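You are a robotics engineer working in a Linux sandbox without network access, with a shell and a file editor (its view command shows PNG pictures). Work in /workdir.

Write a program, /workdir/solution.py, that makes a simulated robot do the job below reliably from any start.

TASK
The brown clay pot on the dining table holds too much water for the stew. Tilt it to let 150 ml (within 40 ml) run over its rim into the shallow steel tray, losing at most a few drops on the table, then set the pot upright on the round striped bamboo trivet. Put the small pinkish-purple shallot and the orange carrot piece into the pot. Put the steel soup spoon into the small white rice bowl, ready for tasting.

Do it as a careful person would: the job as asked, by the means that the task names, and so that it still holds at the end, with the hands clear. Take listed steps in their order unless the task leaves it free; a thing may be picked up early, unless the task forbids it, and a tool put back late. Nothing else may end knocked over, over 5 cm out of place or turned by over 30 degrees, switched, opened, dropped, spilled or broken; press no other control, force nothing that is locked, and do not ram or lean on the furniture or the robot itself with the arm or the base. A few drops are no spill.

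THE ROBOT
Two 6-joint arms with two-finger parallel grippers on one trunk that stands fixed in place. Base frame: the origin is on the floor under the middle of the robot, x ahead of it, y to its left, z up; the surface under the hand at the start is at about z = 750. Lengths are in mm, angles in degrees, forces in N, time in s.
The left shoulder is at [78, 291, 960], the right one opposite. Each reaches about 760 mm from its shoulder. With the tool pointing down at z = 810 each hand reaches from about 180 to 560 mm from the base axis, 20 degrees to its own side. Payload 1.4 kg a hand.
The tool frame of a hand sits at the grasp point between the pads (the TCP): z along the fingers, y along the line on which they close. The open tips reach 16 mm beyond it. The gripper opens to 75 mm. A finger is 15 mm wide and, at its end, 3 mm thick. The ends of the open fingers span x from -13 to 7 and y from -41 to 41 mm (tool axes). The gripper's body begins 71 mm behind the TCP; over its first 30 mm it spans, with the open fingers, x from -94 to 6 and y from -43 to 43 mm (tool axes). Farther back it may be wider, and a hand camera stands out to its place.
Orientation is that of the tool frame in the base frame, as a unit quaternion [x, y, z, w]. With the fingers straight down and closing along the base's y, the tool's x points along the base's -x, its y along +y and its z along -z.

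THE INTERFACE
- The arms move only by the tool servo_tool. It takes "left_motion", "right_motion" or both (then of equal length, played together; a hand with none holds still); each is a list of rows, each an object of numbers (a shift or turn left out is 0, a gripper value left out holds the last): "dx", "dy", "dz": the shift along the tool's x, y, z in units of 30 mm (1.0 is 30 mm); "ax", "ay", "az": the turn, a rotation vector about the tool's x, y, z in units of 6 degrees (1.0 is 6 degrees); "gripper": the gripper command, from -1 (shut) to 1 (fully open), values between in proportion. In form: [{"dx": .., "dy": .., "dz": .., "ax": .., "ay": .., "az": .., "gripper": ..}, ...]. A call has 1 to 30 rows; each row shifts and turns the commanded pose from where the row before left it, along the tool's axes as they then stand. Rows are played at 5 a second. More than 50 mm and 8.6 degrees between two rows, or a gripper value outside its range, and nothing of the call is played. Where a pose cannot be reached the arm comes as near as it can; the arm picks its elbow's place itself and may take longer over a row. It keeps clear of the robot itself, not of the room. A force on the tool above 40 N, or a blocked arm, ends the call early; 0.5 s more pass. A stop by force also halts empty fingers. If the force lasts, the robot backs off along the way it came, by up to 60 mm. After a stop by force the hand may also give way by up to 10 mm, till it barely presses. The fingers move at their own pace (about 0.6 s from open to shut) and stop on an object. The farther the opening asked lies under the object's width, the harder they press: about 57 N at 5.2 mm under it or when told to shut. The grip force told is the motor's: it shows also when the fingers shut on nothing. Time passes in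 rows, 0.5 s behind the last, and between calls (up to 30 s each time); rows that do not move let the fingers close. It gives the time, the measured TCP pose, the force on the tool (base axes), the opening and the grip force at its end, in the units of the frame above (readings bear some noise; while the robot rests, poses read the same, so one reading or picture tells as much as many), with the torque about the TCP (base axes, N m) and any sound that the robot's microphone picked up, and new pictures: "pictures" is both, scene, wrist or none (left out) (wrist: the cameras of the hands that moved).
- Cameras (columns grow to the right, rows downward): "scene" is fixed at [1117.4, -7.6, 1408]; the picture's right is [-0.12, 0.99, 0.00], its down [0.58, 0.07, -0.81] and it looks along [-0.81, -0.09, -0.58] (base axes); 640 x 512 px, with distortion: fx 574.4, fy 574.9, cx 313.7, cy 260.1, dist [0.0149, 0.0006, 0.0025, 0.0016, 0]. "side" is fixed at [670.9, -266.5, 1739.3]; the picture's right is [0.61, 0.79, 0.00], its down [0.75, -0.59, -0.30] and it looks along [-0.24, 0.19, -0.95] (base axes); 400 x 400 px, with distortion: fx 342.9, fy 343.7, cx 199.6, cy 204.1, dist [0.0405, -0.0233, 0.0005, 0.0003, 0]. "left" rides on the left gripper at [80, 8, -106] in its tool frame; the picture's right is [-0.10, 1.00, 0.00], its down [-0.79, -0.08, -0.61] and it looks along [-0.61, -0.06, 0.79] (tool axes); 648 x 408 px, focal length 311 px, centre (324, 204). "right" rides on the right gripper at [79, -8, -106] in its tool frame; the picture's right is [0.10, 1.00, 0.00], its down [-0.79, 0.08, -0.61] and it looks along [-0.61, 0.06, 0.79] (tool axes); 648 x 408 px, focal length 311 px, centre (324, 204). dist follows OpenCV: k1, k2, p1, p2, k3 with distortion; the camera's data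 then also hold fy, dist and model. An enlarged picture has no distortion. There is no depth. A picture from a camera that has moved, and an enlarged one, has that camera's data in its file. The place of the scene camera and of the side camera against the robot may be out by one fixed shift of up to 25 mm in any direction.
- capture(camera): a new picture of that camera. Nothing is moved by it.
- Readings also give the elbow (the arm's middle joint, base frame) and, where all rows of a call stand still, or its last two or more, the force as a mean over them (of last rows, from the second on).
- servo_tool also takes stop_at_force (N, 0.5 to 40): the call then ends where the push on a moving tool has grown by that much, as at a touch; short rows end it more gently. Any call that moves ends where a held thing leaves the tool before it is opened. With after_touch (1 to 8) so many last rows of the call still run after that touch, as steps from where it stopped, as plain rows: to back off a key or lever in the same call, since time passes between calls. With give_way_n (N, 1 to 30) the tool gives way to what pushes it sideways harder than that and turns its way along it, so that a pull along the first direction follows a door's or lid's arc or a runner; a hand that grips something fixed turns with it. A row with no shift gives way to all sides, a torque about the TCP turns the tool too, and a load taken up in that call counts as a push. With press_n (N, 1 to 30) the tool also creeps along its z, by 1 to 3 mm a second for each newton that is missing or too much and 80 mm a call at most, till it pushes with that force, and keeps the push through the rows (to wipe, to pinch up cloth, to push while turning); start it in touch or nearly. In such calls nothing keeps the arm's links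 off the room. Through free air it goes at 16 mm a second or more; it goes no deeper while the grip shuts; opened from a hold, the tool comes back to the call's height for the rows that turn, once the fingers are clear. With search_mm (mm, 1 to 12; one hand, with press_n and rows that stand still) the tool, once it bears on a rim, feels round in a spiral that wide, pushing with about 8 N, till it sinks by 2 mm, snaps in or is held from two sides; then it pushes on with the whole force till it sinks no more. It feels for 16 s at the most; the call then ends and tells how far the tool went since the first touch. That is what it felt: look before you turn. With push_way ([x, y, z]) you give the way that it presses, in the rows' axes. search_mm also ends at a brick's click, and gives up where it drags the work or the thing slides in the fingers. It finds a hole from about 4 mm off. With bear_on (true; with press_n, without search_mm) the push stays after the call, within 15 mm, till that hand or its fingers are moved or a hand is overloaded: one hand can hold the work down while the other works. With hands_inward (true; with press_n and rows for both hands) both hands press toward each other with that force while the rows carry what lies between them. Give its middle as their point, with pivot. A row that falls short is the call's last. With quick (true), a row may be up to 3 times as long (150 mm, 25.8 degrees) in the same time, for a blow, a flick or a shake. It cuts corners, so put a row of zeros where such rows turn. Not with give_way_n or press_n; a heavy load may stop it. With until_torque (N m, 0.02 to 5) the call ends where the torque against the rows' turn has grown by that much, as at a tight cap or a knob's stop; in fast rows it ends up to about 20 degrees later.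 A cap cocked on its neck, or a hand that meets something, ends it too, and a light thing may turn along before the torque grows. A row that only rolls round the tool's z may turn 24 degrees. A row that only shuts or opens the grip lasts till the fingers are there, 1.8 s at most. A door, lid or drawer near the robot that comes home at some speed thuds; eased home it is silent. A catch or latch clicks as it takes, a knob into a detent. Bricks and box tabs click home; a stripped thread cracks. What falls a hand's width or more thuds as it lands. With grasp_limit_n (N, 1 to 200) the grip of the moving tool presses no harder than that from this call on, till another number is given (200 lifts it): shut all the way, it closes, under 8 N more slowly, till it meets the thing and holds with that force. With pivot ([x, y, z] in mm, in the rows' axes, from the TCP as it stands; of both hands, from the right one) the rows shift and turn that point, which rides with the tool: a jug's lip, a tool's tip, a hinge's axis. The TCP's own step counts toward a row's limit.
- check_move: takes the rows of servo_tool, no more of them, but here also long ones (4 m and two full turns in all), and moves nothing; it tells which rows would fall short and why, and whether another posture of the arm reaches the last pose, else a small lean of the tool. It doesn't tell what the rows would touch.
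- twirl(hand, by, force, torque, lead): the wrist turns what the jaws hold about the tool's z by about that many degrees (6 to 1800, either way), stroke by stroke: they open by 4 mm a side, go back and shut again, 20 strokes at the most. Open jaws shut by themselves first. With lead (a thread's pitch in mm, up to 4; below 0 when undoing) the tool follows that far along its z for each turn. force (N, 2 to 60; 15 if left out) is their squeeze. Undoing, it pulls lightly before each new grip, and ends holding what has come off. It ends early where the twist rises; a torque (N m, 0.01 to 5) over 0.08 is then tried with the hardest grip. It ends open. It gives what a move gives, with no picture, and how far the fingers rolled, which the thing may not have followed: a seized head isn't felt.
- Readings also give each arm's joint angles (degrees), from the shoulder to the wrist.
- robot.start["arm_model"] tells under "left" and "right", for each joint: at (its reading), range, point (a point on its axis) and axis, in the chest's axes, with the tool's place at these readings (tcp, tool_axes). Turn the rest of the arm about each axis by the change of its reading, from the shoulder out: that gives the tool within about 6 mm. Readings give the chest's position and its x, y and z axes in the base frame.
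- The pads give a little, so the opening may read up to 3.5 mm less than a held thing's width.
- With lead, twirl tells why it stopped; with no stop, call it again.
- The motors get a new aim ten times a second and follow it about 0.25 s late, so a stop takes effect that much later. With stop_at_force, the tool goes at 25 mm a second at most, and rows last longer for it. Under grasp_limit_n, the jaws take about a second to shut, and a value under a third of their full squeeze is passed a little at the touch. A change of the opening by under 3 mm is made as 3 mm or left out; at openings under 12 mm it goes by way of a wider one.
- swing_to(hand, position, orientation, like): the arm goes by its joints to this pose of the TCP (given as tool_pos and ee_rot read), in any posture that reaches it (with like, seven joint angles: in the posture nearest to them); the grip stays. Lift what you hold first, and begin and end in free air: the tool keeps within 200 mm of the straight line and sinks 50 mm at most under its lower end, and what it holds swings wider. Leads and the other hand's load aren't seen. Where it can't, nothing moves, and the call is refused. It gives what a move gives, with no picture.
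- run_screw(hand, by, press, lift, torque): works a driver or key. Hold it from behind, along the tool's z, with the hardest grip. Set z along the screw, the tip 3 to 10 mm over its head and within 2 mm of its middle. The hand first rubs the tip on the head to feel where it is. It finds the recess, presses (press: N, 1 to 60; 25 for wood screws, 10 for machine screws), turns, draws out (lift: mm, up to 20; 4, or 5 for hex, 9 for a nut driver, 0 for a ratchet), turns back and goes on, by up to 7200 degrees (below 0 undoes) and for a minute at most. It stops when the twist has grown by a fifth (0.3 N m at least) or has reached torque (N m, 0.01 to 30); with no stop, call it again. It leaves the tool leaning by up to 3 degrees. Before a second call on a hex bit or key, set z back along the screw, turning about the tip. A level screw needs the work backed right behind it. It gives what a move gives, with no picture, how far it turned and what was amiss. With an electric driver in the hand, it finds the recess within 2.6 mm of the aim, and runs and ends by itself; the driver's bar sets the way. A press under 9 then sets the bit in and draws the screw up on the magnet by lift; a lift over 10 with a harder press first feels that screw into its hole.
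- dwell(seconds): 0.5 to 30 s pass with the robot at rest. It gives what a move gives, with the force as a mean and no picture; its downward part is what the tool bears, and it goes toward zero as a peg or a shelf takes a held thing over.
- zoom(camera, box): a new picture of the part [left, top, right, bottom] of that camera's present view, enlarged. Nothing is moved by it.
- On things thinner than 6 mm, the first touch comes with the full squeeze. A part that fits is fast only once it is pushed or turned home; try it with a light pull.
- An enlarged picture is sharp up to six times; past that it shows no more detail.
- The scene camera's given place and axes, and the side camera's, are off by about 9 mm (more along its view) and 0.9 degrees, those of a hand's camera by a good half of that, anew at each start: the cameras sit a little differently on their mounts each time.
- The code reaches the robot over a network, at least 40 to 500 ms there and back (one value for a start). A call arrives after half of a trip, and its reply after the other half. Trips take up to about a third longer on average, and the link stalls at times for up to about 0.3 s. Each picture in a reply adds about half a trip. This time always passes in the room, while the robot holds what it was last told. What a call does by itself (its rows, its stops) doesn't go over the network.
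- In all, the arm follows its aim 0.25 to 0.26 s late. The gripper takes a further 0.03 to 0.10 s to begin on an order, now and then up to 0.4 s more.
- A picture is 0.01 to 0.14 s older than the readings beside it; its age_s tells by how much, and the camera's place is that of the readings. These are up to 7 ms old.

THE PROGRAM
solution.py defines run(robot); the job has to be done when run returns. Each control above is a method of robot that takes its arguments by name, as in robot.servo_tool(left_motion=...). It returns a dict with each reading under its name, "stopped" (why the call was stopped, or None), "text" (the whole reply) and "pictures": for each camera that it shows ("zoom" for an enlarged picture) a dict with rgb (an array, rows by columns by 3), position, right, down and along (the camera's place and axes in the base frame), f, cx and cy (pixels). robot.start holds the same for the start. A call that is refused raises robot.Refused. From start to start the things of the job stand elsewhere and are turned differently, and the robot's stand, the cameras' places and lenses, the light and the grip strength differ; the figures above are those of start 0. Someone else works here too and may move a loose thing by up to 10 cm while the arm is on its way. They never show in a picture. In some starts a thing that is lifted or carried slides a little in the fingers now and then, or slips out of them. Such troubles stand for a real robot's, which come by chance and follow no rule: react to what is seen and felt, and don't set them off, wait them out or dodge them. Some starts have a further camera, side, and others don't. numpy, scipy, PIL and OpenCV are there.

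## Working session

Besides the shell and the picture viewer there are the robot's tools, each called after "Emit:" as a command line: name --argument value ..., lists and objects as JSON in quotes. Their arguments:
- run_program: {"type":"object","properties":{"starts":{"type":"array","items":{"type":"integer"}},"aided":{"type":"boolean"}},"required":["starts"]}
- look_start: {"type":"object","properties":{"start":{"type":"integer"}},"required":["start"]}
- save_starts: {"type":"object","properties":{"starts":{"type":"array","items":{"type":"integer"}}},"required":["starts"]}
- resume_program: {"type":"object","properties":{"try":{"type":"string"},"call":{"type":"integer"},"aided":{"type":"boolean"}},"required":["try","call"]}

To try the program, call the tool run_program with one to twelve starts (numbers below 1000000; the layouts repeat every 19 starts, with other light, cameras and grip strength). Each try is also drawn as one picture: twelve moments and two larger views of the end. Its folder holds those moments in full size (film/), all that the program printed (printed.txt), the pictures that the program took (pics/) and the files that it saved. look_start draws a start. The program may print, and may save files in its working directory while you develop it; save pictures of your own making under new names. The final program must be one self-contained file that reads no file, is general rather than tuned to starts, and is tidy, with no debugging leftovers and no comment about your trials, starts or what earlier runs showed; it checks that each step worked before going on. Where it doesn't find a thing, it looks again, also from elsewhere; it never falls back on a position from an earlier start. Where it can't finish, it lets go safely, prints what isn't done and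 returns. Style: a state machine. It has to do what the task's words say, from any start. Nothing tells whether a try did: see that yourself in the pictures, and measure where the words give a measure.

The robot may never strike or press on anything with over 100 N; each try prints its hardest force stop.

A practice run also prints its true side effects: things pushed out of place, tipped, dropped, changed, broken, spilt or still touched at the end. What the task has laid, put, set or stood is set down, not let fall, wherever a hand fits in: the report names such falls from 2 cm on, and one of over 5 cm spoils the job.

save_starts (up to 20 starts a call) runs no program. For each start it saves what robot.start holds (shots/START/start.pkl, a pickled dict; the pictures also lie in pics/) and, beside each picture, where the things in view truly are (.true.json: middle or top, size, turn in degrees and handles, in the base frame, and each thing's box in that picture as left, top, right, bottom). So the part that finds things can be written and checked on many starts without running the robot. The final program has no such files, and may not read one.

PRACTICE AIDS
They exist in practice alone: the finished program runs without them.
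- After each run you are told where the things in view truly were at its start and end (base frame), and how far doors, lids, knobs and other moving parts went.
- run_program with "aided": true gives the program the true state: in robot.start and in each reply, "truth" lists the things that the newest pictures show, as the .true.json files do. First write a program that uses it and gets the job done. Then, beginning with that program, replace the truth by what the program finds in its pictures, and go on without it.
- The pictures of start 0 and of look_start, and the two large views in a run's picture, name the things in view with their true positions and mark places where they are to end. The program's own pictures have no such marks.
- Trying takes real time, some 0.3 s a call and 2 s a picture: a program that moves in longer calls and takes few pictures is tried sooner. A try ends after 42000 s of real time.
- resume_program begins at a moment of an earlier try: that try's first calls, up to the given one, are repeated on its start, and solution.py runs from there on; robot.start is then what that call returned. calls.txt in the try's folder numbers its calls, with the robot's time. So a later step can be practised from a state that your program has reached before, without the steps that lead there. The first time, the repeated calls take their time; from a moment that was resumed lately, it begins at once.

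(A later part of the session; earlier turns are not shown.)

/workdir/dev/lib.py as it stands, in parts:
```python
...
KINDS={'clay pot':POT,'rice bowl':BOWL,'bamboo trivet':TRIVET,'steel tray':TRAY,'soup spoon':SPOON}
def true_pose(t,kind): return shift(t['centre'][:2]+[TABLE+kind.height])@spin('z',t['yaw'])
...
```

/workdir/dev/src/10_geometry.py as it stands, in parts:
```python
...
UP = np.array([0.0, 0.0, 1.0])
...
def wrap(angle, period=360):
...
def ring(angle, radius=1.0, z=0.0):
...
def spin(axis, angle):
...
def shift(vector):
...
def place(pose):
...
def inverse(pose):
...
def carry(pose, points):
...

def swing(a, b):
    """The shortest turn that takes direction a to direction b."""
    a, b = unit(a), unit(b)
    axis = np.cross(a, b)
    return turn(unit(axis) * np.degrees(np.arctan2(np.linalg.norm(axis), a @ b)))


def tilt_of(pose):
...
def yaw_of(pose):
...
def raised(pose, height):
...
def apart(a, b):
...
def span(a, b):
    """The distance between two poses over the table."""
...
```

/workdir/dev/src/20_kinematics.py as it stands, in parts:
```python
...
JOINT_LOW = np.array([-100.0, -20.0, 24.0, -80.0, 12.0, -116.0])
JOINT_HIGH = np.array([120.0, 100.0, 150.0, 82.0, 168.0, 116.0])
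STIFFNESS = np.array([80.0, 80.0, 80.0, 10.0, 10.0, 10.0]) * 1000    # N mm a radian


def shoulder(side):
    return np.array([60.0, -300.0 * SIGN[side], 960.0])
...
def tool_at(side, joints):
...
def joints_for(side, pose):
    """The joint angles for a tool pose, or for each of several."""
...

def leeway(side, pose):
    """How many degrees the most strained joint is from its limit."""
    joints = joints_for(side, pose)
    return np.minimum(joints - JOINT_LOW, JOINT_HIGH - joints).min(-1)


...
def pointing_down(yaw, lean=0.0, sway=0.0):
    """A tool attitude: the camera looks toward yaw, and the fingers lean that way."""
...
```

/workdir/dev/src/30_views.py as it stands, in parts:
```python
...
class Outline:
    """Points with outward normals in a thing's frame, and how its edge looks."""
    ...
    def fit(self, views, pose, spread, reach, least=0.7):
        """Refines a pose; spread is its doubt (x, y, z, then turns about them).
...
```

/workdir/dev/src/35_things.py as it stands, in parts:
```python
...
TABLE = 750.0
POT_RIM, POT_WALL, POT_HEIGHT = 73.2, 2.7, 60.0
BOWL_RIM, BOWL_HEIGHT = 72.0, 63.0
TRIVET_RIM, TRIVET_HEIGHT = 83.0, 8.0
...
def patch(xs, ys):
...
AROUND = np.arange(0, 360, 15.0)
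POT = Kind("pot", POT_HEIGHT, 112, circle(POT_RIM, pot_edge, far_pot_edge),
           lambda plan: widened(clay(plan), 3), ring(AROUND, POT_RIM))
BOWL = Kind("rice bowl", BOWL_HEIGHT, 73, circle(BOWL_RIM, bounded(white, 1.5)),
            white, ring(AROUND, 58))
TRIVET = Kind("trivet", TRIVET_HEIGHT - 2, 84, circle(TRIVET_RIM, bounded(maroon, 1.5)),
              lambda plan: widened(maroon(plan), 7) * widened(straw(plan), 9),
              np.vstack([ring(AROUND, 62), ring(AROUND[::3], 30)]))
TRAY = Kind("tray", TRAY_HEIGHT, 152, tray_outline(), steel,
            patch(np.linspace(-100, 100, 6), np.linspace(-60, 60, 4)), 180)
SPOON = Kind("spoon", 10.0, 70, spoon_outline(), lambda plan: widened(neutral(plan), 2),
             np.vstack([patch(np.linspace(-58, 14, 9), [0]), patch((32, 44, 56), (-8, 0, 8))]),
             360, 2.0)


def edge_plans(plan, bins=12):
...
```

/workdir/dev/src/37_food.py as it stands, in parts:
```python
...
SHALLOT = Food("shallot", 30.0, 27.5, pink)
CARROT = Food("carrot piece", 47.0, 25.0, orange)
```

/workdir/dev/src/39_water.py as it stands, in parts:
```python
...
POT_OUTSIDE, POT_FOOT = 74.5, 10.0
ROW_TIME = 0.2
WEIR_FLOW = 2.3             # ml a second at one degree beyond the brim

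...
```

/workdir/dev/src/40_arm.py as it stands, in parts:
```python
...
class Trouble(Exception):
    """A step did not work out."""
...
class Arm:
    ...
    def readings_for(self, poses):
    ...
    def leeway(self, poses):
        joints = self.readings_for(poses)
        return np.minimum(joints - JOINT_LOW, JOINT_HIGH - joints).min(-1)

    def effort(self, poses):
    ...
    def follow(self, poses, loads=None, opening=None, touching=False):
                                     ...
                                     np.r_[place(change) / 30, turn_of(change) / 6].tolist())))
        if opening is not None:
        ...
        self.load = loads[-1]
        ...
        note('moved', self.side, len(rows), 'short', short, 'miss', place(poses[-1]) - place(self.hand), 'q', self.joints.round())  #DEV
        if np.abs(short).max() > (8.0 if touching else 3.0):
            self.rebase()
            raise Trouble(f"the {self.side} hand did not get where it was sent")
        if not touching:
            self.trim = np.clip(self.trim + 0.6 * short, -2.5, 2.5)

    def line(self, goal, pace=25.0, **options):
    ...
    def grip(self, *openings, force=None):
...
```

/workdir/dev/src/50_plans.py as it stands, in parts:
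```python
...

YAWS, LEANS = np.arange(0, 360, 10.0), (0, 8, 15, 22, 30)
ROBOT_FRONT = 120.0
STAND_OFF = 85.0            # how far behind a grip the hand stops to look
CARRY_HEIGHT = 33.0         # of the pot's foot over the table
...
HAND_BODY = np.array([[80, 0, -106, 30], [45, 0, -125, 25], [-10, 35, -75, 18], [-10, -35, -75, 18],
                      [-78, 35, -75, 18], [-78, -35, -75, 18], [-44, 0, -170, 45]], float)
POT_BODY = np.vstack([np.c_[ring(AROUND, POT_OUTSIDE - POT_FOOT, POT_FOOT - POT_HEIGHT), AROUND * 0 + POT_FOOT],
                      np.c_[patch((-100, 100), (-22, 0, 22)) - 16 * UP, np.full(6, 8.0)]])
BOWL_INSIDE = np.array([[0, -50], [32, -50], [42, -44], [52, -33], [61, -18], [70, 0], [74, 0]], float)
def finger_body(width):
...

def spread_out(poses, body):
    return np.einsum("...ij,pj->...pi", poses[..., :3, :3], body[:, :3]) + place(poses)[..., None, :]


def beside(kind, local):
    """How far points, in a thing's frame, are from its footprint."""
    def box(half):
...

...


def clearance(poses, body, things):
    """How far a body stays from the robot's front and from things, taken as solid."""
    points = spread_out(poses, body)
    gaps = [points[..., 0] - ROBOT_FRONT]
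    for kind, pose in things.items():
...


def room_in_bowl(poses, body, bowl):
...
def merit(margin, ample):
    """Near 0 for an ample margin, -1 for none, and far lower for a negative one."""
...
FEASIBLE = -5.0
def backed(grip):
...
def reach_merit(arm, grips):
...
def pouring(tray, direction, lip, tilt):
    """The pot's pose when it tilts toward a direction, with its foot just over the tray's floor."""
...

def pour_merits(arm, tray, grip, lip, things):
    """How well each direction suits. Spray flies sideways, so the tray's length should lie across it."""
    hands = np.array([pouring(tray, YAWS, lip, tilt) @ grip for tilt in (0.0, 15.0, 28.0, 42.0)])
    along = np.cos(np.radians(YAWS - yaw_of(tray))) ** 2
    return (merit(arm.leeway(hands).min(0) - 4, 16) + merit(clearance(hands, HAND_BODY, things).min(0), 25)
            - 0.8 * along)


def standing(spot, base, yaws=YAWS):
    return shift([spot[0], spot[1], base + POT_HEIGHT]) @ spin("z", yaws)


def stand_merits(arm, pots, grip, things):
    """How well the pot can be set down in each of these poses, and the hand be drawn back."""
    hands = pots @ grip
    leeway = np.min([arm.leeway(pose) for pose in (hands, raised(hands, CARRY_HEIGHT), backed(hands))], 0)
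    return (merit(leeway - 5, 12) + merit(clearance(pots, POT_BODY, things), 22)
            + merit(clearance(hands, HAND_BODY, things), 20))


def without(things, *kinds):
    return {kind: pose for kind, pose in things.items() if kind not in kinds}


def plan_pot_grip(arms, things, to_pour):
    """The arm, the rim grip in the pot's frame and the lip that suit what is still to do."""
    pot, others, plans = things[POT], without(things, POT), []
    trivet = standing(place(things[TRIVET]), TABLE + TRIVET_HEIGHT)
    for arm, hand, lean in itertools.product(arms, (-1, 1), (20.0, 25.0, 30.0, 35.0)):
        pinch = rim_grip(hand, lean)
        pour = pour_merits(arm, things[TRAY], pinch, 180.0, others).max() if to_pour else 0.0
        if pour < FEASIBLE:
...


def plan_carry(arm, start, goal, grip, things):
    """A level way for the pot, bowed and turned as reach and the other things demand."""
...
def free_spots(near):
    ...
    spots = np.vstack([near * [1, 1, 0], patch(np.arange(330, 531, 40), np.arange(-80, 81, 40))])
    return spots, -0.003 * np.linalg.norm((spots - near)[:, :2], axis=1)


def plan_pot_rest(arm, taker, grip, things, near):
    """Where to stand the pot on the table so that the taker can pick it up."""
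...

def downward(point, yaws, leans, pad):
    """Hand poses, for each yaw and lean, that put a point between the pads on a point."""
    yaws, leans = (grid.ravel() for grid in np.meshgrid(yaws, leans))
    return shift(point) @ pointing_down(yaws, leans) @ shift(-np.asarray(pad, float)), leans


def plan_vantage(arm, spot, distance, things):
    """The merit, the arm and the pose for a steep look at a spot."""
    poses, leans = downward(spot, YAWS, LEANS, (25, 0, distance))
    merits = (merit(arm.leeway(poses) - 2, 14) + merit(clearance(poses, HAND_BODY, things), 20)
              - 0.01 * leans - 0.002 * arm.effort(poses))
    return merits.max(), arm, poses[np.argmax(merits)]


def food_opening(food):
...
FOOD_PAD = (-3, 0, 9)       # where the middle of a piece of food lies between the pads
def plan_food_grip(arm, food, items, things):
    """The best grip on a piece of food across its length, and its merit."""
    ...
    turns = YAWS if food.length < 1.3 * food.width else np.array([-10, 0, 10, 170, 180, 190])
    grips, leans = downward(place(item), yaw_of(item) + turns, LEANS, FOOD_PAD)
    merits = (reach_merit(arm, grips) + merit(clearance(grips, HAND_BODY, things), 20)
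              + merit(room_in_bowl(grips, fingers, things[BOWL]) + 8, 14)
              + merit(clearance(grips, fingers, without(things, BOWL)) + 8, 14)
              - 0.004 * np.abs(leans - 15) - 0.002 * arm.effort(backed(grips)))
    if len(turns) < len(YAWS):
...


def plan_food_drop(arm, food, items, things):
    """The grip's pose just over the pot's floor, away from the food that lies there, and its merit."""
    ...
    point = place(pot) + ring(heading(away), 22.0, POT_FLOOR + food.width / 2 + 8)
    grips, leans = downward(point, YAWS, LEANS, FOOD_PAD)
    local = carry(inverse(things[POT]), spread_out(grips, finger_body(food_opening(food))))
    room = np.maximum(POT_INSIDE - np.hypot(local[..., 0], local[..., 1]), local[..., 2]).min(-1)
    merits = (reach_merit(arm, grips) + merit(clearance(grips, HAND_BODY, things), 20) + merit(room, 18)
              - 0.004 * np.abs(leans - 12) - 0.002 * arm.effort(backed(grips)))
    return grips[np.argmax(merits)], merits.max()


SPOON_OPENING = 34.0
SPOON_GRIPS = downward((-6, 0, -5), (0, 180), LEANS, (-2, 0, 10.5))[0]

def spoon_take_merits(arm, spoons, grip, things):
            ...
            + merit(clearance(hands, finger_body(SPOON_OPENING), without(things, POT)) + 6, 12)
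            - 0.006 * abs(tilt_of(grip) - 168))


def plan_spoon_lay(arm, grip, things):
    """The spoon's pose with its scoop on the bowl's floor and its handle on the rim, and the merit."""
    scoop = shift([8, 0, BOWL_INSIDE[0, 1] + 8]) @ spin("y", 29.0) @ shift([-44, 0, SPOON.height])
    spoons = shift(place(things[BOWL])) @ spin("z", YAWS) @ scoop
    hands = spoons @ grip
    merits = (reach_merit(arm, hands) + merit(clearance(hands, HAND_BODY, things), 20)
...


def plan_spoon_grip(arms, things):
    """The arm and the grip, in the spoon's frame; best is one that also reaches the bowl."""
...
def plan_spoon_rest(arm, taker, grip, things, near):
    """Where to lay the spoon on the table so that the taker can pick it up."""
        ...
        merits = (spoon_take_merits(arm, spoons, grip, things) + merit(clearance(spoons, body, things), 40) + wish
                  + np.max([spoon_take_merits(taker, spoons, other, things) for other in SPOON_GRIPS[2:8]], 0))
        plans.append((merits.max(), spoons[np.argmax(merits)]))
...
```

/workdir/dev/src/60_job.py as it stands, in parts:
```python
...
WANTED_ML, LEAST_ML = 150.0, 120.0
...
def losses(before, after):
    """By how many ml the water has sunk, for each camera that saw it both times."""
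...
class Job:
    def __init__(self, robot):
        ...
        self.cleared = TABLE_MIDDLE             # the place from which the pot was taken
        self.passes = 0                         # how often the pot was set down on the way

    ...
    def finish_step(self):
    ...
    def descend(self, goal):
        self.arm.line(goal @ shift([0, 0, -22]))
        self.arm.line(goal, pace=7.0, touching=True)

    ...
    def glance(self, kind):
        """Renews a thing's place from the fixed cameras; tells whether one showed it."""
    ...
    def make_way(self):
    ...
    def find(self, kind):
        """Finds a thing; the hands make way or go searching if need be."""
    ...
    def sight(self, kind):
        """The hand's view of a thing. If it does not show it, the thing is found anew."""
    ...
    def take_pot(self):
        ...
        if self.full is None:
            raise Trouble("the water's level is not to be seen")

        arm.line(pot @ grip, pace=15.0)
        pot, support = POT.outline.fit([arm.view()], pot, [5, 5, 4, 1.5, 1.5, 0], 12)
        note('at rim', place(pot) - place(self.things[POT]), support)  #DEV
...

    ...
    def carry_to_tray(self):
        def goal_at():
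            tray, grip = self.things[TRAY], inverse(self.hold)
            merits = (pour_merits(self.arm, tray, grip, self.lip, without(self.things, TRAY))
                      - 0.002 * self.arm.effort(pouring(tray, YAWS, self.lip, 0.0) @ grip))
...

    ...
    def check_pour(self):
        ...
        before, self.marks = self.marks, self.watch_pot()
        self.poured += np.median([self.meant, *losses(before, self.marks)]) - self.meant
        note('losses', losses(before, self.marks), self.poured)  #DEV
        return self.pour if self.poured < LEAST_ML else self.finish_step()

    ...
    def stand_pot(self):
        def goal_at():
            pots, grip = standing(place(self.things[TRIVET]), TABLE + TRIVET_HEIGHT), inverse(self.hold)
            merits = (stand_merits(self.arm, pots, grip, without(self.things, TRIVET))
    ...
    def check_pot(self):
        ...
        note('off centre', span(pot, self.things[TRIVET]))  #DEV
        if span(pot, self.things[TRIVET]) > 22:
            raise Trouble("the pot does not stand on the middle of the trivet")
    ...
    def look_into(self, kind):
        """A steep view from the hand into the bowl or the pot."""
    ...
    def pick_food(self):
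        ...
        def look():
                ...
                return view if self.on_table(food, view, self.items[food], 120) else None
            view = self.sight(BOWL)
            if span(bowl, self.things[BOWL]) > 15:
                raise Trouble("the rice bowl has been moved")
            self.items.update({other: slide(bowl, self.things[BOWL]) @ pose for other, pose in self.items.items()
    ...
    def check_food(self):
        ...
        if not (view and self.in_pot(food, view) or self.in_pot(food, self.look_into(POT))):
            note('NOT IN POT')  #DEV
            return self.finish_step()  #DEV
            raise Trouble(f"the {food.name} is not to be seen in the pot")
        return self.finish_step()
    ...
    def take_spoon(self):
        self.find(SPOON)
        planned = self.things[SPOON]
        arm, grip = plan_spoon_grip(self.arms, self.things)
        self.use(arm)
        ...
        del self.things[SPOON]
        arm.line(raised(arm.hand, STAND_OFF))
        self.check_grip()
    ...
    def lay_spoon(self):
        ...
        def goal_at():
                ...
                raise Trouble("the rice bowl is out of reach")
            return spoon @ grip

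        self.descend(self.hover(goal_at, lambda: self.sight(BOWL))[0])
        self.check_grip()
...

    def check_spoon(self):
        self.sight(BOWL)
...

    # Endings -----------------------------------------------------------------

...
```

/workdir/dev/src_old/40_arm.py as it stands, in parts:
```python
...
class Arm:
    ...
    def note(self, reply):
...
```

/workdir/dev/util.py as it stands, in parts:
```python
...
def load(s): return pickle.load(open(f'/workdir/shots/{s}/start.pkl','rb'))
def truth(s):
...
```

```bash
cd /workdir/dev; cp -r src src_010; python3 - <<'E'
import re
def sub(f,a,b,n=1):
    s=open('src/'+f).read(); assert s.count(a)>=1,(f,a); assert n is None or s.count(a)==n,(f,a,s.count(a)); open('src/'+f,'w').write(s.replace(a,b))
# geometry
sub('10_geometry.py','''def swing(a, b):''','''def spread_out(poses, body):
    """The points of a body (rows of x, y, z and radius) at each of several poses."""
    return np.einsum("...ij,pj->...pi", poses[..., :3, :3], body[:, :3]) + place(poses)[..., None, :]


def swing(a, b):''')
sub('50_plans.py','''def spread_out(poses, body):
    return np.einsum("...ij,pj->...pi", poses[..., :3, :3], body[:, :3]) + place(poses)[..., None, :]


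''','')
sub('20_kinematics.py','''    # N mm a radian
''','''    # N mm a radian
SHELF_FRONT, SHELF_MIDDLE, SHELF_HALF = 170.0, 830.0, 30.0           # the shelf that bears the arms
KEPT_CLEAR = np.array([[80, 0, -106, 16], [0, 0, 0, 29], [-44, 0, -75, 75], [-44, 0, -166, 90]], float)
''')
sub('20_kinematics.py','''def leeway(side, pose):
    """How many degrees the most strained joint is from its limit."""
    joints = joints_for(side, pose)
    return np.minimum(joints - JOINT_LOW, JOINT_HIGH - joints).min(-1)
''','''def off_shelf(points):
    return np.hypot(np.maximum(points[..., 0] - SHELF_FRONT, 0),
                    np.maximum(np.abs(points[..., 2] - SHELF_MIDDLE) - SHELF_HALF, 0))


def leeway(side, joints):
    """How many degrees the arm is from a joint's limit, or from being held off the shelf."""
    gap = (off_shelf(spread_out(tool_at(side, joints), KEPT_CLEAR)) - KEPT_CLEAR[:, 3]).min(-1)
    return np.minimum(np.minimum(joints - JOINT_LOW, JOINT_HIGH - joints).min(-1), 3 + gap / 2)
''')
sub('40_arm.py','''        joints = self.readings_for(poses)
        return np.minimum(joints - JOINT_LOW, JOINT_HIGH - joints).min(-1)
''','''        return leeway(self.side, self.readings_for(poses))
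''')
sub('40_arm.py','''        if np.abs(short).max() > (8.0 if touching else 3.0):
''','''        if np.any(np.greater(apart(poses[-1], self.hand), (35, 9) if touching else (22, 4.5))):
''')
sub('40_arm.py','np.clip(self.trim + 0.6 * short, -2.5, 2.5)','np.clip(self.trim + np.clip(0.6 * short, -0.6, 0.6), -2.5, 2.5)')
sub('39_water.py','WEIR_FLOW = 2.3 ','WEIR_FLOW = 1.8 ')
# plans
sub('50_plans.py','ROBOT_FRONT = 120.0\n','')
sub('50_plans.py','''POT_BODY = np.vstack([np.c_[ring(AROUND, POT_OUTSIDE - POT_FOOT, POT_FOOT - POT_HEIGHT), AROUND * 0 + POT_FOOT],
                      np.c_[patch((-100, 100), (-22, 0, 22)) - 16 * UP, np.full(6, 8.0)]])''',
'''POT_BODY = np.c_[np.vstack([ring(AROUND, POT_OUTSIDE - POT_FOOT, POT_FOOT - POT_HEIGHT),
                            ring(AROUND, POT_OUTSIDE - POT_FOOT, -POT_FOOT),
                            patch((-98, 98), (-20, 0, 20)) - 14 * UP]), np.full(2 * len(AROUND) + 6, POT_FOOT)]''')
sub('50_plans.py','''from the robot's front and from things''','''from the robot's shelf and from things''')
sub('50_plans.py','gaps = [points[..., 0] - ROBOT_FRONT]','gaps = [off_shelf(points)]')
sub('50_plans.py','''    hands = np.array([pouring(tray, YAWS, lip, tilt) @ grip for tilt in (0.0, 15.0, 28.0, 42.0)])
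    along = np.cos(np.radians(YAWS - yaw_of(tray))) ** 2
    return (merit(arm.leeway(hands).min(0) - 4, 16) + merit(clearance(hands, HAND_BODY, things).min(0), 25)
            - 0.8 * along)''','''    pots = np.array([pouring(tray, YAWS, lip, tilt) for tilt in (0.0, 15.0, 28.0, 42.0)])
    hands, along = pots @ grip, np.cos(np.radians(YAWS - yaw_of(tray))) ** 2
    return (merit(arm.leeway(hands).min(0) - 4, 16) + merit(clearance(hands, HAND_BODY, things).min(0), 25)
            + merit(clearance(pots, POT_BODY, things).min(0), 15) - 0.8 * along)''')
sub('50_plans.py','''def standing(spot, base, yaws=YAWS):
    return shift([spot[0], spot[1], base + POT_HEIGHT]) @ spin("z", yaws)
''','''def standing(spot, base):
    return shift([spot[0], spot[1], base + POT_HEIGHT]) @ spin("z", YAWS)


def on_trivet(trivet):
    """The pot's poses on the trivet: on its middle, unless that lies too near the robot's shelf."""
    ahead = np.clip(SHELF_FRONT + POT_OUTSIDE + 7 - trivet[0, 3], 0, 20)
    return standing(place(trivet) + [ahead, 0, 0], TABLE + TRIVET_HEIGHT)
''')
sub('50_plans.py','''    return (merit(leeway - 5, 12) + merit(clearance(pots, POT_BODY, things), 22)
            + merit(clearance(hands, HAND_BODY, things), 20))''','''    room = np.minimum(clearance(pots, POT_BODY, things), clearance(raised(pots, CARRY_HEIGHT), POT_BODY, things))
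    return merit(leeway - 5, 12) + merit(room + 3, 25) + merit(clearance(hands, HAND_BODY, things), 20)''')
sub('50_plans.py','''    leeway = np.min([arm.leeway(pose)''','''    free = np.min([arm.leeway(pose)''')
sub('50_plans.py','merit(leeway - 5, 12)','merit(free - 5, 12)')
sub('50_plans.py','trivet = standing(place(things[TRIVET]), TABLE + TRIVET_HEIGHT)','trivet = on_trivet(things[TRIVET])')
sub('50_plans.py','return spots, -0.003 *','return spots, -0.001 *')
sub('50_plans.py','''def downward(point, yaws, leans, pad):
    """Hand poses, for each yaw and lean, that put a point between the pads on a point."""
    yaws, leans = (grid.ravel() for grid in np.meshgrid(yaws, leans))
    return shift(point) @ pointing_down(yaws, leans) @ shift(-np.asarray(pad, float)), leans
''','''def downward(point, pad, yaws=YAWS, leans=LEANS, sways=(0,)):
    """Hand poses, for each yaw, lean and sway, that put a point of the hand on a point in the room."""
    yaws, leans, sways = np.transpose(list(itertools.product(yaws, leans, sways)))
    return shift(point) @ pointing_down(yaws, leans, sways) @ shift(-np.asarray(pad, float)), leans, sways
''')
sub('50_plans.py','poses, leans = downward(spot, YAWS, LEANS, (25, 0, distance))','poses, leans, _ = downward(spot, (25, 0, distance))')
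sub('50_plans.py','''    grips, leans = downward(place(item), yaw_of(item) + turns, LEANS, FOOD_PAD)
    merits = (reach_merit(arm, grips) + merit(clearance(grips, HAND_BODY, things), 20)
              + merit(room_in_bowl(grips, fingers, things[BOWL]) + 8, 14)
              + merit(clearance(grips, fingers, without(things, BOWL)) + 8, 14)
              - 0.004 * np.abs(leans - 15) - 0.002 * arm.effort(backed(grips)))''',
'''    grips, leans, sways = downward(place(item), FOOD_PAD, yaw_of(item) + turns, (-16, -8, *LEANS), (-10, -5, 0, 5, 10))
    way_in = np.min([room_in_bowl(grips @ shift([0, 0, -back]), fingers, things[BOWL]) for back in (20, 35, 50)], 0)
    merits = (reach_merit(arm, grips) + merit(clearance(grips, HAND_BODY, things), 20)
              + merit(way_in - 1, 14) + merit(room_in_bowl(grips, fingers, things[BOWL]) + 10, 14)
              + merit(clearance(grips, fingers, without(things, BOWL)) + 8, 14)
              - 0.003 * np.abs(leans - 8) - 0.008 * np.abs(sways) - 0.001 * arm.effort(backed(grips)))''')
sub('50_plans.py','grips, leans = downward(point, YAWS, LEANS, FOOD_PAD)','grips, leans, _ = downward(point, FOOD_PAD)')
sub('50_plans.py','local = carry(inverse(things[POT]), spread_out(grips, finger_body(food_opening(food))))','local = carry(inverse(pot), spread_out(grips, finger_body(food_opening(food))))')
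sub('50_plans.py','SPOON_GRIPS = downward((-6, 0, -5), (0, 180), LEANS, (-2, 0, 10.5))[0]','SPOON_GRIPS = downward((-6, 0, -5), (-2, 0, 10.5), (0, 180), LEANS, (-8, 0, 8))[0]')
sub('50_plans.py','''            - 0.006 * abs(tilt_of(grip) - 168))''','''            - 0.006 * abs(tilt_of(grip) - 168) - 1.5 * abs(grip[2, 1]))''')
sub('50_plans.py','for other in SPOON_GRIPS[2:8]]','for other in SPOON_GRIPS[1::3]]')
# job
sub('60_job.py','''        self.arm.line(goal @ shift([0, 0, -22]))
        self.arm.line(goal, pace=7.0, touching=True)''','''        start, near = self.arm.hand, goal @ shift([0, 0, -22])
        self.arm.line(near)
        if apart(self.arm.hand, near)[0] > 9:
            self.arm.line(start)
            raise Trouble("something is in the hand's way")
        self.arm.line(goal, pace=7.0, touching=True)''')
sub('60_job.py','''            raise Trouble("the water's level is not to be seen")
''','''            raise Trouble("the water's level is not to be seen")
        if arm.leeway(pot @ grip) < 6:
            raise Trouble("the pot's rim is out of reach on this side")
''')
sub('60_job.py','''        self.poured += np.median([self.meant, *losses(before, self.marks)]) - self.meant
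        note('losses', losses(before, self.marks), self.poured)  #DEV
        return self.pour if self.poured < LEAST_ML else self.finish_step()''','''        seen = losses(before, self.marks)
        note('losses', seen, self.poured)  #DEV
        if len(seen) > 1 and self.poured - self.meant + max(seen) < LEAST_ML - 15:
            self.poured += max(seen) - self.meant
            raise Trouble(f"only {self.poured:.0f} ml have been poured")
        return self.finish_step()''')
sub('60_job.py','pots, grip = standing(place(self.things[TRIVET]), TABLE + TRIVET_HEIGHT), inverse(self.hold)','pots, grip = on_trivet(self.things[TRIVET]), inverse(self.hold)')
sub('60_job.py','''        if span(pot, self.things[TRIVET]) > 22:''','''        if min(span(pot, on_trivet(self.things[TRIVET])[0]) + 8, span(pot, self.things[TRIVET])) > 19:''')
sub('60_job.py','''            note('NOT IN POT')  #DEV
            return self.finish_step()  #DEV
''','')
sub('60_job.py','arm.line(raised(arm.hand, STAND_OFF))','arm.line(backed(arm.hand))')
sub('60_job.py','''        self.sight(BOWL)
        self.look_into(BOWL)  #DEV
        return self.finish_step()''','''        def shown(view):
            spoon = spoon_in_bowl(self.things[BOWL], self.direction)
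            support = SPOON_EDGES.fit([view], spoon, [6, 6, 4, 4, 4, 8], 14, least=0.5)[1] if view else 0.0
            note('spoon in bowl', support)  #DEV
            return support > 0.6

        if not (shown(self.sight(BOWL)) or shown(self.look_into(BOWL))):
            self.make_way()
            if self.glance(SPOON) and span(self.things[SPOON], self.things[BOWL]) > BOWL_RIM:
                raise Trouble("the spoon has fallen out of the rice bowl")
            return self.seek_spoon
        return self.finish_step()''')
E
grep -n "direction" src/60_job.py | head -20
```

```text
37:        self.lip = self.direction = None        # of the pour: in the pot's frame and in the room
371:            self.direction = YAWS[np.argmax(merits)]
372:            note('direction', self.direction, wrap(self.direction - yaw_of(tray), 180), merits.max())  #DEV
373:            return pouring(tray, self.direction, self.lip, 0.0) if merits.max() > FEASIBLE else None
378:        return np.degrees(np.arcsin((self.arm.hand @ self.hold)[:3, 2] @ ring(self.direction)))
383:        start = pouring(tray, self.direction, self.lip, self.tilt_now())
387:        self.move_pot(pouring(tray, self.direction, self.lip, tilts) @ mend, waters=waters, touching=True)
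648:            spoon = spoon_in_bowl(self.things[BOWL], self.direction)
```

```bash
cd /workdir/dev; cat > ed.py <<'E'
def sub(f,a,b,n=1):
    s=open('/workdir/dev/src/'+f).read(); assert s.count(a)>=1,(f,a); assert n is None or s.count(a)==n,(f,a,s.count(a)); open('/workdir/dev/src/'+f,'w').write(s.replace(a,b))
def between(f,a,b,new):
    s=open('/workdir/dev/src/'+f).read(); i=s.index(a); j=s.index(b,i); open('/workdir/dev/src/'+f,'w').write(s[:i]+new+s[j:])
E
python3 - <<'E'
from ed import *
between('60_job.py','    def check_spoon(self):','    # Endings','''    def shows_spoon(self, view):
        """Tells whether a view shows the spoon in the bowl."""
        spoons = spoon_in_bowl(self.things[BOWL], self.spoon_yaw + np.array([0, -15, 15, -30, 30]))
        note('spoon in bowl', view and SPOON_EDGES.fit([view], spoons[0], [6, 6, 4, 4, 4, 8], 14, least=0.5)[1])  #DEV
        return view is not None and any(SPOON_EDGES.fit([view], spoon, [6, 6, 4, 4, 4, 8], 14, least=0.5)[1] > 0.62
                                        for spoon in spoons)

    def check_spoon(self):
        if not (self.shows_spoon(self.sight(BOWL)) or self.shows_spoon(self.look_into(BOWL))):
            raise Trouble("the spoon is not to be seen in the rice bowl")
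        return self.finish_step()

''')
sub('60_job.py','''        self.find(SPOON)
        planned = self.things[SPOON]
''','''        if self.spoon_yaw is not None and not self.glance(SPOON) and self.shows_spoon(self.look_into(BOWL)):
            return self.finish_step()
        self.find(SPOON)
        planned = self.things[SPOON]
''')
sub('60_job.py','''            return spoon @ grip

''','''            self.spoon_yaw = yaw_of(spoon)
            return spoon @ grip

''')
sub('60_job.py','''        self.passes = 0 ''','''        self.spoon_yaw = None                   # the way in which the spoon is laid into the bowl
        self.passes = 0 ''')
sub('50_plans.py','''def plan_spoon_lay(arm, grip, things):
    """The spoon's pose with its scoop on the bowl's floor and its handle on the rim, and the merit."""
    scoop = shift([8, 0, BOWL_INSIDE[0, 1] + 8]) @ spin("y", 29.0) @ shift([-44, 0, SPOON.height])
    spoons = shift(place(things[BOWL])) @ spin("z", YAWS) @ scoop
''','''def spoon_in_bowl(bowl, yaws):
    """The spoon's poses with its scoop on the bowl's floor and its handle on the rim."""
    scoop = shift([8, 0, BOWL_INSIDE[0, 1] + 8]) @ spin("y", 29.0) @ shift([-44, 0, SPOON.height])
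    return shift(place(bowl)) @ spin("z", yaws) @ scoop


def plan_spoon_lay(arm, grip, things):
    """The best pose in the bowl for the held spoon, and its merit."""
    spoons = spoon_in_bowl(things[BOWL], YAWS)
''')
sub('35_things.py','''             360, 2.0)
''','''             360, 2.0)
SPOON_EDGES = Outline(SPOON.outline.points, SPOON.outline.normals, step_across)      # against the white bowl
''')
E
cat > t20.py <<'E'
from lib import *
import time
class R: pass
for s in range(19):
    r=R(); r.start=load(s); T=truth(s)
    arms=[Arm(r,sd) for sd in ('right','left')]
    th={k:true_pose(T[n],k) for n,k in KINDS.items()}
    t=time.time(); arm,grip,lip=plan_pot_grip(arms,th,True); t1=time.time()-t
    lean=180-tilt_of(grip); oth=without(th,POT)
    m=pour_merits(arm,th[TRAY],grip,lip,without(oth,TRAY))
    pots=on_trivet(th[TRIVET]); sm=stand_merits(arm,pots,grip,without(oth,TRIVET))
    A=raised(th[POT],33); B=pouring(th[TRAY],YAWS[m.argmax()],lip,0.); 
    t=time.time(); w1=plan_carry(arm,A,B,grip,oth); t2=time.time()-t
    if sm.max()>FEASIBLE: C=raised(pots[sm.argmax()],25); rel=''
    else:
        C=plan_pot_rest(arm,arms[1],grip,oth,place(th[POT])); a2,g2,_=plan_pot_grip(arms,{**th,POT:C},False); rel=f'RELAY {place(C)} {a2.side} {stand_merits(a2,pots,g2,without(oth,TRIVET)).max():.2f}'; C=raised(C,33)
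    w2=plan_carry(arm,B,C,grip,oth)
    print(s,arm.side[0],f'ln {lean:.0f} lip {lip:.0f} lee {arm.leeway(th[POT]@grip):.0f} pour {m.max():.2f} rel {wrap(YAWS[m.argmax()]-yaw_of(th[TRAY]),180):.0f} stand {sm.max():.2f} rows {len(w1)} {len(w2)} t {t1:.1f} {t2:.1f}',rel,end=' | ')
    c0=place(th[POT]); th[POT]=pots[sm.argmax()]
    arms[1].joints=joints_for('left',plan_vantage(arms[1],place(th[BOWL])-40*UP,115.,th)[2])
    items={F:shift(T[F.name]['centre'])@spin('z',T[F.name]['yaw']) for F in (SHALLOT,CARROT)}
    for F in (SHALLOT,CARROT):
        g,w=plan_food_grip(arms[1],F,items,th); fb=finger_body(food_opening(F))
        print(f'{w:.2f} z{g[:2,2].round(2)} in {min(room_in_bowl(g@shift([0,0,-b]),fb,th[BOWL]) for b in (20,35,50)):.0f}/{room_in_bowl(g,fb,th[BOWL]):.0f} lee {min(arms[1].leeway(g),arms[1].leeway(backed(g))):.0f}',end=' ')
        d,w=plan_food_drop(arms[1],F,items,th); items[F]=d; print(f'drop {w:.2f}',end=' ')
    a,g=plan_spoon_grip(arms,th); oth=without(th,SPOON); lay=plan_spoon_lay(a,g,oth)[1]
    print('|',a.side[0],f'{180-tilt_of(g):.0f} {g[2,1]:.2f} {spoon_take_merits(a,th[SPOON],g,oth):.2f} {lay:.2f}',end=' ')
    if lay<FEASIBLE:
        t=time.time(); th[SPOON]=plan_spoon_rest(a,arms[1],g,oth,c0); a,g=plan_spoon_grip(arms,th); print(place(th[SPOON]),a.side,f'{spoon_take_merits(a,th[SPOON],g,oth):.2f} {plan_spoon_lay(a,g,oth)[1]:.2f} t {time.time()-t:.1f}',end='')
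    print()
E
python3 t20.py
```

```text
Traceback (most recent call last):
  File "/workdir/dev/t20.py", line 8, in <module>
    t=time.time(); arm,grip,lip=plan_pot_grip(arms,th,True); t1=time.time()-t
                                ~~~~~~~~~~~~~^^^^^^^^^^^^^^
  File "/workdir/dev/src/50_plans.py", line 138, in plan_pot_grip
    raise Trouble("no hand can reach the pot and do the pouring")
lib.Trouble: no hand can reach the pot and do the pouring
```

```bash
cd /workdir/dev; python3 - <<'E'
from ed import *
sub('50_plans.py','''def pour_merits(arm, tray, grip, lip, things):
    """How well each direction suits. Spray flies sideways, so the tray's length should lie across it."""
''','''def pour_merits(arm, grip, lip, things):
    """How well each direction suits. Spray flies sideways, so the tray's length should lie across it."""
    tray, others = things[TRAY], without(things, TRAY)
''')
sub('50_plans.py','merit(clearance(pots, POT_BODY, things).min(0), 15)','merit(clearance(pots, POT_BODY, others).min(0), 15)')
sub('50_plans.py','pour_merits(arm, things[TRAY], pinch, 180.0, others)','pour_merits(arm, pinch, 180.0, others)')
sub('60_job.py','pour_merits(self.arm, tray, grip, self.lip, without(self.things, TRAY))','pour_merits(self.arm, grip, self.lip, self.things)')
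sub('50_plans.py','''def without(things, *kinds):
    return {kind: pose for kind, pose in things.items() if kind not in kinds}


''','')
sub('50_plans.py','''def beside(kind, local):''','''def without(things, *kinds):
    return {kind: pose for kind, pose in things.items() if kind not in kinds}


def beside(kind, local):''')
E
sed -i 's/pour_merits(arm,th\[TRAY\],grip,lip,without(oth,TRAY))/pour_merits(arm,grip,lip,oth)/' t20.py; python3 t20.py
```

```text
0 r ln 20 lip 270 lee 39 pour 0.10 rel -86 stand 0.11 rows 50 50 t 0.2 0.0  | -0.32 z[0.09 0.14] in 13/-1 lee 10 drop -0.05 -0.09 z[ 0.09 -0.26] in 14/0 lee 15 drop -0.04 | l 8 0.00 0.09 -0.31 
1 r ln 35 lip 450 lee 48 pour 0.12 rel 86 stand -0.26 rows 17 29 t 0.2 0.0  | -0.03 z[0.06 0.15] in 15/1 lee 20 drop -0.21 0.02 z[-0.   -0.14] in 16/2 lee 13 drop -0.12 | l 8 0.00 0.06 -0.11 
2 r ln 35 lip 420 lee 18 pour 0.11 rel 87 stand -0.38 rows 17 27 t 0.1 0.0  | -0.19 z[0.06 0.15] in 15/1 lee 11 drop -0.10 -0.06 z[0.09 0.  ] in 15/2 lee 14 drop -0.09 | l 0 0.00 0.04 0.03 
3 r ln 20 lip 270 lee 32 pour 0.12 rel 89 stand -112.91 rows 18 18 t 0.1 0.0 RELAY [529.  37. 810.] left 0.12 | -0.19 z[0.06 0.15] in 15/1 lee 11 drop -0.13 -0.06 z[0.09 0.  ] in 15/2 lee 14 drop -0.12 | l 0 0.00 -0.07 0.03 
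4 r ln 20 lip 450 lee 33 pour 0.12 rel -86 stand 0.10 rows 17 28 t 0.2 0.0  | -0.08 z[0.06 0.15] in 15/1 lee 14 drop -0.21 0.03 z[-0.   -0.14] in 16/2 lee 13 drop -0.24 | l 8 0.00 0.09 -0.11 
5 r ln 20 lip 270 lee 54 pour 0.02 rel 74 stand 0.05 rows 16 28 t 0.2 0.0  | 0.06 z[0.   0.14] in 16/0 lee 16 drop -0.35 0.12 z[0. 0.] in 17/3 lee 15 drop -0.71 Traceback (most recent call last):
  File "/workdir/dev/t20.py", line 26, in <module>
    a,g=plan_spoon_grip(arms,th); oth=without(th,SPOON); lay=plan_spoon_lay(a,g,oth)[1]
        ~~~~~~~~~~~~~~~^^^^^^^^^
  File "/workdir/dev/src/50_plans.py", line 282, in plan_spoon_grip
    raise Trouble("no hand can reach the spoon")
lib.Trouble: no hand can reach the spoon
```

```bash
cd /workdir/dev; cat > t33.py <<'E'
from lib import *
class R: pass
for s in (5,6,8,14,15):
    r=R(); r.start=load(s); T=truth(s); sp=true_pose(T['soup spoon'],SPOON); print(s,place(sp),T['soup spoon']['yaw'])
    for sd in ('right','left'):
        a=Arm(r,sd)
        for yaw in (0,180):
            G,l,w=downward((-6,0,-5),(-2,0,10.5),(yaw,),(-16,-8,0,8,15,22,30),(0,))
            H=sp@G; q=a.readings_for(H); jl=np.minimum(q-JOINT_LOW,JOINT_HIGH-q).min(-1)
            gap=lambda H:(off_shelf(spread_out(H,KEPT_CLEAR))-KEPT_CLEAR[:,3]).min(-1)
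            if jl.max()>0: print('  ',sd,yaw,'joint',jl.round(),'gap',np.minimum(gap(H),gap(backed(H))).round())
E
python3 t33.py; grep -v -e truth ../runs/010_start385/log.txt | sed -n '/STATE take_spoon/,/STATE lay_spoon/p' | grep -e moved | cut -c1-150
```

```text
5 [ 232. -125.  760.] -39.0
   right 0 joint [16. 13. 11.  9.  9.  9. 11.] gap [ 20.   7.  -4. -16. -16. -16. -23.]
   right 180 joint [12. 10.  9.  9. 10. 11.  8.] gap [-67. -59. -50. -41. -32. -23. -13.]
   left 0 joint [-46.   8.  25.  38.  50.  50.  44.] gap [ 20.   7.  -4. -16. -16. -16. -23.]
6 [227. -40. 760.] 68.0
   right 0 joint [28. 39. 35. 26. 18. 10.  1.] gap [  4.  -0.  -5.  -9. -13. -18. -23.]
   left 180 joint [21. 31. 40. 48. 42. 36. 30.] gap [-44. -40. -36. -31. -27. -23. -18.]
8 [ 251. -197.  760.] 91.0
   right 0 joint [17. 12.  7.  3. -1. -3. -5.] gap [5. 5. 5. 6. 6. 6. 6.]
   right 180 joint [ -4.  -4.  -2.   1.  -2.  -8. -15.] gap [7. 7. 7. 7. 6. 6. 6.]
   left 180 joint [-321. -190. -111.  -34.   21.   39.   46.] gap [7. 7. 7. 7. 6. 6. 6.]
14 [240. -20. 760.] 90.0
   right 0 joint [27. 37. 41. 32. 25. 18. 11.] gap [-5. -5. -5. -5. -5. -5. -5.]
   left 180 joint [17. 29. 41. 45. 37. 29. 21.] gap [-5. -5. -5. -5. -5. -5. -5.]
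15 [249. -55. 760.] -32.0
   right 0 joint [32. 29. 27. 26. 25. 25. 20.] gap [ 29.  13.  -4. -16. -16. -16. -16.]
   right 180 joint [27. 26. 25. 25. 20. 16. 10.] gap [-55. -46. -37. -26. -17.  -7.   4.]
   left 0 joint [12. 25. 37. 48. 44. 37. 28.] gap [ 29.  13.  -4. -16. -16. -16. -16.]
164.9 #118 moved left 14 short [ 0.   0.1  0.2  0.  -0.3  0.3] miss [-1.7  0.7 -1.3] q [66. 43. 74. 57. 92. 27.]
167.1 #120 moved left 4 short [-0.1 -0.2  0.6 -0.1  0.1  0. ] miss [ 0.   2.1 -0.4] q [67. 51. 74. 49. 91. 24.]
169.0 #121 moved left 5 short [ 0.1  1.  -0.4 -0.5  0.1  0.1] miss [ 0.5 -1.7 -5.7] q [67. 53. 75. 46. 91. 24.]
173.2 #123 moved left 6 short [ 0.  -0.5  0.6 -1.   0.   0.4] miss [ 0.6 -2.6  1.2] q [66. 47. 66. 63. 91. 24.]
```

```bash
cd /workdir/dev; python3 - <<'E'
from ed import *
sub('20_kinematics.py','[[80, 0, -106, 16], [0, 0, 0, 29], [-44, 0, -75, 75], [-44, 0, -166, 90]]','[[80, 0, -106, 12], [0, 0, 0, 21], [-44, 0, -75, 67], [-44, 0, -166, 82]]')
sub('20_kinematics.py','3 + gap / 2','2 + gap / 2')
sub('50_plans.py','YAWS, LEANS = np.arange(0, 360, 10.0), (0, 8, 15, 22, 30)','YAWS, LEANS = np.arange(0, 360, 10.0), (-16, -8, 0, 8, 15, 22, 30)')
sub('50_plans.py','(-16, -8, *LEANS), (-10, -5, 0, 5, 10))','sways=(-10, -5, 0, 5, 10))')
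sub('50_plans.py','- 0.01 * leans -','- 0.01 * np.abs(leans) -')
sub('50_plans.py','(0, 180), LEANS, (-8, 0, 8))[0]','(0, 180), sways=(-8, 0, 8))[0]')
sub('50_plans.py','- 0.006 * abs(tilt_of(grip) - 168) - 1.5 * abs(grip[2, 1]))','- 0.006 * abs(np.degrees(np.arcsin(grip[2, 0])) + 10) - 1.5 * abs(grip[2, 1]))')
sub('50_plans.py','grips, leans, _ = downward(point, FOOD_PAD)','grips, leans, sways = downward(point, FOOD_PAD, sways=(-12, 0, 12))')
sub('50_plans.py','- 0.004 * np.abs(leans - 12) - 0.002','- 0.004 * np.abs(leans - 8) - 0.008 * np.abs(sways) - 0.002')
E
python3 t20.py; python3 -c "
from lib import *
print(pointing_down(0,10)[2,0])"
```

```text
0 r ln 20 lip 270 lee 39 pour 0.10 rel -86 stand 0.11 rows 50 50 t 0.1 0.0  | -0.32 z[0.09 0.14] in 13/-1 lee 10 drop -0.06 -0.09 z[ 0.09 -0.26] in 14/0 lee 15 drop -0.03 | l 8 0.00 0.10 -0.31 
1 r ln 35 lip 450 lee 48 pour 0.12 rel 86 stand -0.26 rows 17 29 t 0.1 0.0  | -0.03 z[0.06 0.15] in 15/1 lee 20 drop -0.20 0.02 z[-0.   -0.14] in 16/2 lee 13 drop -0.08 | l 8 0.00 0.07 -0.11 
2 r ln 35 lip 420 lee 18 pour 0.11 rel 87 stand -0.38 rows 17 27 t 0.1 0.0  | -0.19 z[0.06 0.15] in 15/1 lee 11 drop -0.12 -0.06 z[0.09 0.  ] in 15/2 lee 14 drop -0.07 | l 0 0.00 0.05 0.03 
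3 r ln 20 lip 270 lee 32 pour 0.12 rel 89 stand -112.91 rows 18 18 t 0.1 0.0 RELAY [529.  37. 810.] left 0.12 | -0.19 z[0.06 0.15] in 15/1 lee 11 drop -0.15 -0.06 z[0.09 0.  ] in 15/2 lee 14 drop -0.10 | l 0 0.00 -0.05 0.03 
4 r ln 20 lip 450 lee 33 pour 0.12 rel -86 stand 0.10 rows 17 28 t 0.2 0.0  | -0.08 z[0.06 0.15] in 15/1 lee 14 drop -0.21 0.03 z[-0.   -0.14] in 16/2 lee 13 drop -0.09 | l 8 0.00 -0.04 0.08 
5 r ln 20 lip 270 lee 54 pour 0.02 rel 74 stand 0.05 rows 16 28 t 0.2 0.0  | 0.06 z[0.   0.14] in 16/0 lee 16 drop -0.34 0.12 z[0. 0.] in 17/3 lee 15 drop -0.15 | r 18 -0.13 -0.44 -24.62 [444.  -9. 760.] left 0.09 -0.14 t 0.7
6 r ln 20 lip 270 lee 23 pour -0.10 rel -66 stand 0.11 rows 20 26 t 0.2 0.0  | 0.06 z[0.   0.14] in 16/0 lee 16 drop -0.07 0.12 z[0. 0.] in 17/3 lee 15 drop -0.08 | r 11 0.14 -0.55 -26.80 [490. -40. 760.] left 0.07 0.05 t 0.6
7 r ln 35 lip 450 lee 51 pour -0.50 rel -30 stand 0.10 rows 17 28 t 0.1 0.0  | -0.30 z[0.09 0.14] in 13/-1 lee 10 drop -0.05 -0.09 z[ 0.09 -0.14] in 16/2 lee 16 drop -0.02 | r 8 0.00 0.11 -369.94 [450.   0. 760.] left 0.06 -0.12 t 0.6
8 r ln 20 lip 270 lee 43 pour -0.15 rel 58 stand 0.10 rows 18 27 t 0.2 0.0  | 0.06 z[0.   0.14] in 16/0 lee 16 drop -0.19 0.12 z[0. 0.] in 17/3 lee 15 drop -0.12 | l 15 0.00 -0.19 -0.48 
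9 r ln 30 lip 435 lee 19 pour 0.07 rel -79 stand 0.09 rows 21 28 t 0.2 0.0  | -0.08 z[0.06 0.15] in 15/1 lee 14 drop -0.20 0.03 z[-0.   -0.14] in 16/2 lee 13 drop -0.08 | l 0 0.00 0.04 0.04 
10 r ln 20 lip 450 lee 46 pour 0.11 rel -90 stand 0.08 rows 16 25 t 0.2 0.0  | -0.08 z[0.06 0.15] in 15/1 lee 14 drop -0.14 0.03 z[-0.   -0.14] in 16/2 lee 13 drop -0.08 | l 8 0.00 0.07 -0.14 
11 r ln 30 lip 450 lee 35 pour 0.12 rel -89 stand 0.11 rows 27 28 t 0.1 0.0  | -0.32 z[0.09 0.14] in 13/-1 lee 10 drop -0.07 -0.09 z[ 0.09 -0.26] in 14/0 lee 15 drop -0.02 | l 8 0.00 0.10 -0.31 
12 r ln 25 lip 270 lee 50 pour 0.05 rel 76 stand 0.10 rows 16 24 t 0.2 0.0  | -0.08 z[0.06 0.15] in 15/1 lee 14 drop -0.09 0.03 z[-0.   -0.14] in 16/2 lee 13 drop -0.04 | l 11 -0.14 -0.17 -0.12 
13 r ln 25 lip 450 lee 44 pour 0.00 rel 70 stand 0.10 rows 15 27 t 0.2 0.0  | -0.08 z[0.06 0.15] in 15/1 lee 14 drop -0.14 0.03 z[-0.   -0.14] in 16/2 lee 13 drop -0.08 | l 8 0.00 0.10 -0.11 
14 r ln 25 lip 270 lee 48 pour 0.06 rel 88 stand 0.02 rows 18 27 t 0.2 0.0  | 0.05 z[0.   0.14] in 16/0 lee 21 drop -0.46 0.13 z[0. 0.] in 17/3 lee 22 drop -0.14 | l 8 -0.14 -0.41 0.02 
15 r ln 25 lip 240 lee 14 pour 0.11 rel 89 stand -0.26 rows 20 27 t 0.1 0.0  | 0.06 z[0.   0.14] in 16/0 lee 16 drop -0.19 0.12 z[0. 0.] in 17/3 lee 15 drop -0.10 | r 23 0.13 -0.88 -0.55 
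16 r ln 35 lip 270 lee 55 pour 0.05 rel 74 stand 0.09 rows 18 27 t 0.2 0.0  | -0.19 z[0.06 0.15] in 15/1 lee 11 drop -0.11 -0.06 z[0.09 0.  ] in 15/2 lee 14 drop -0.07 | l 0 0.00 0.04 0.03 
17 r ln 20 lip 255 lee 22 pour 0.11 rel 88 stand 0.11 rows 18 29 t 0.2 0.0  | -0.15 z[0.09 0.14] in 13/-1 lee 18 drop -0.10 0.03 z[-0.   -0.26] in 15/2 lee 15 drop -0.06 | l 0 0.00 0.05 0.04 
18 r ln 20 lip 435 lee 14 pour 0.09 rel -82 stand 0.11 rows 25 26 t 0.2 0.0  | -0.15 z[0.09 0.14] in 13/-1 lee 18 drop -0.13 0.03 z[-0.   -0.26] in 15/2 lee 15 drop -0.08 | l 0 0.00 0.04 0.04 
-0.1736481776669303
```

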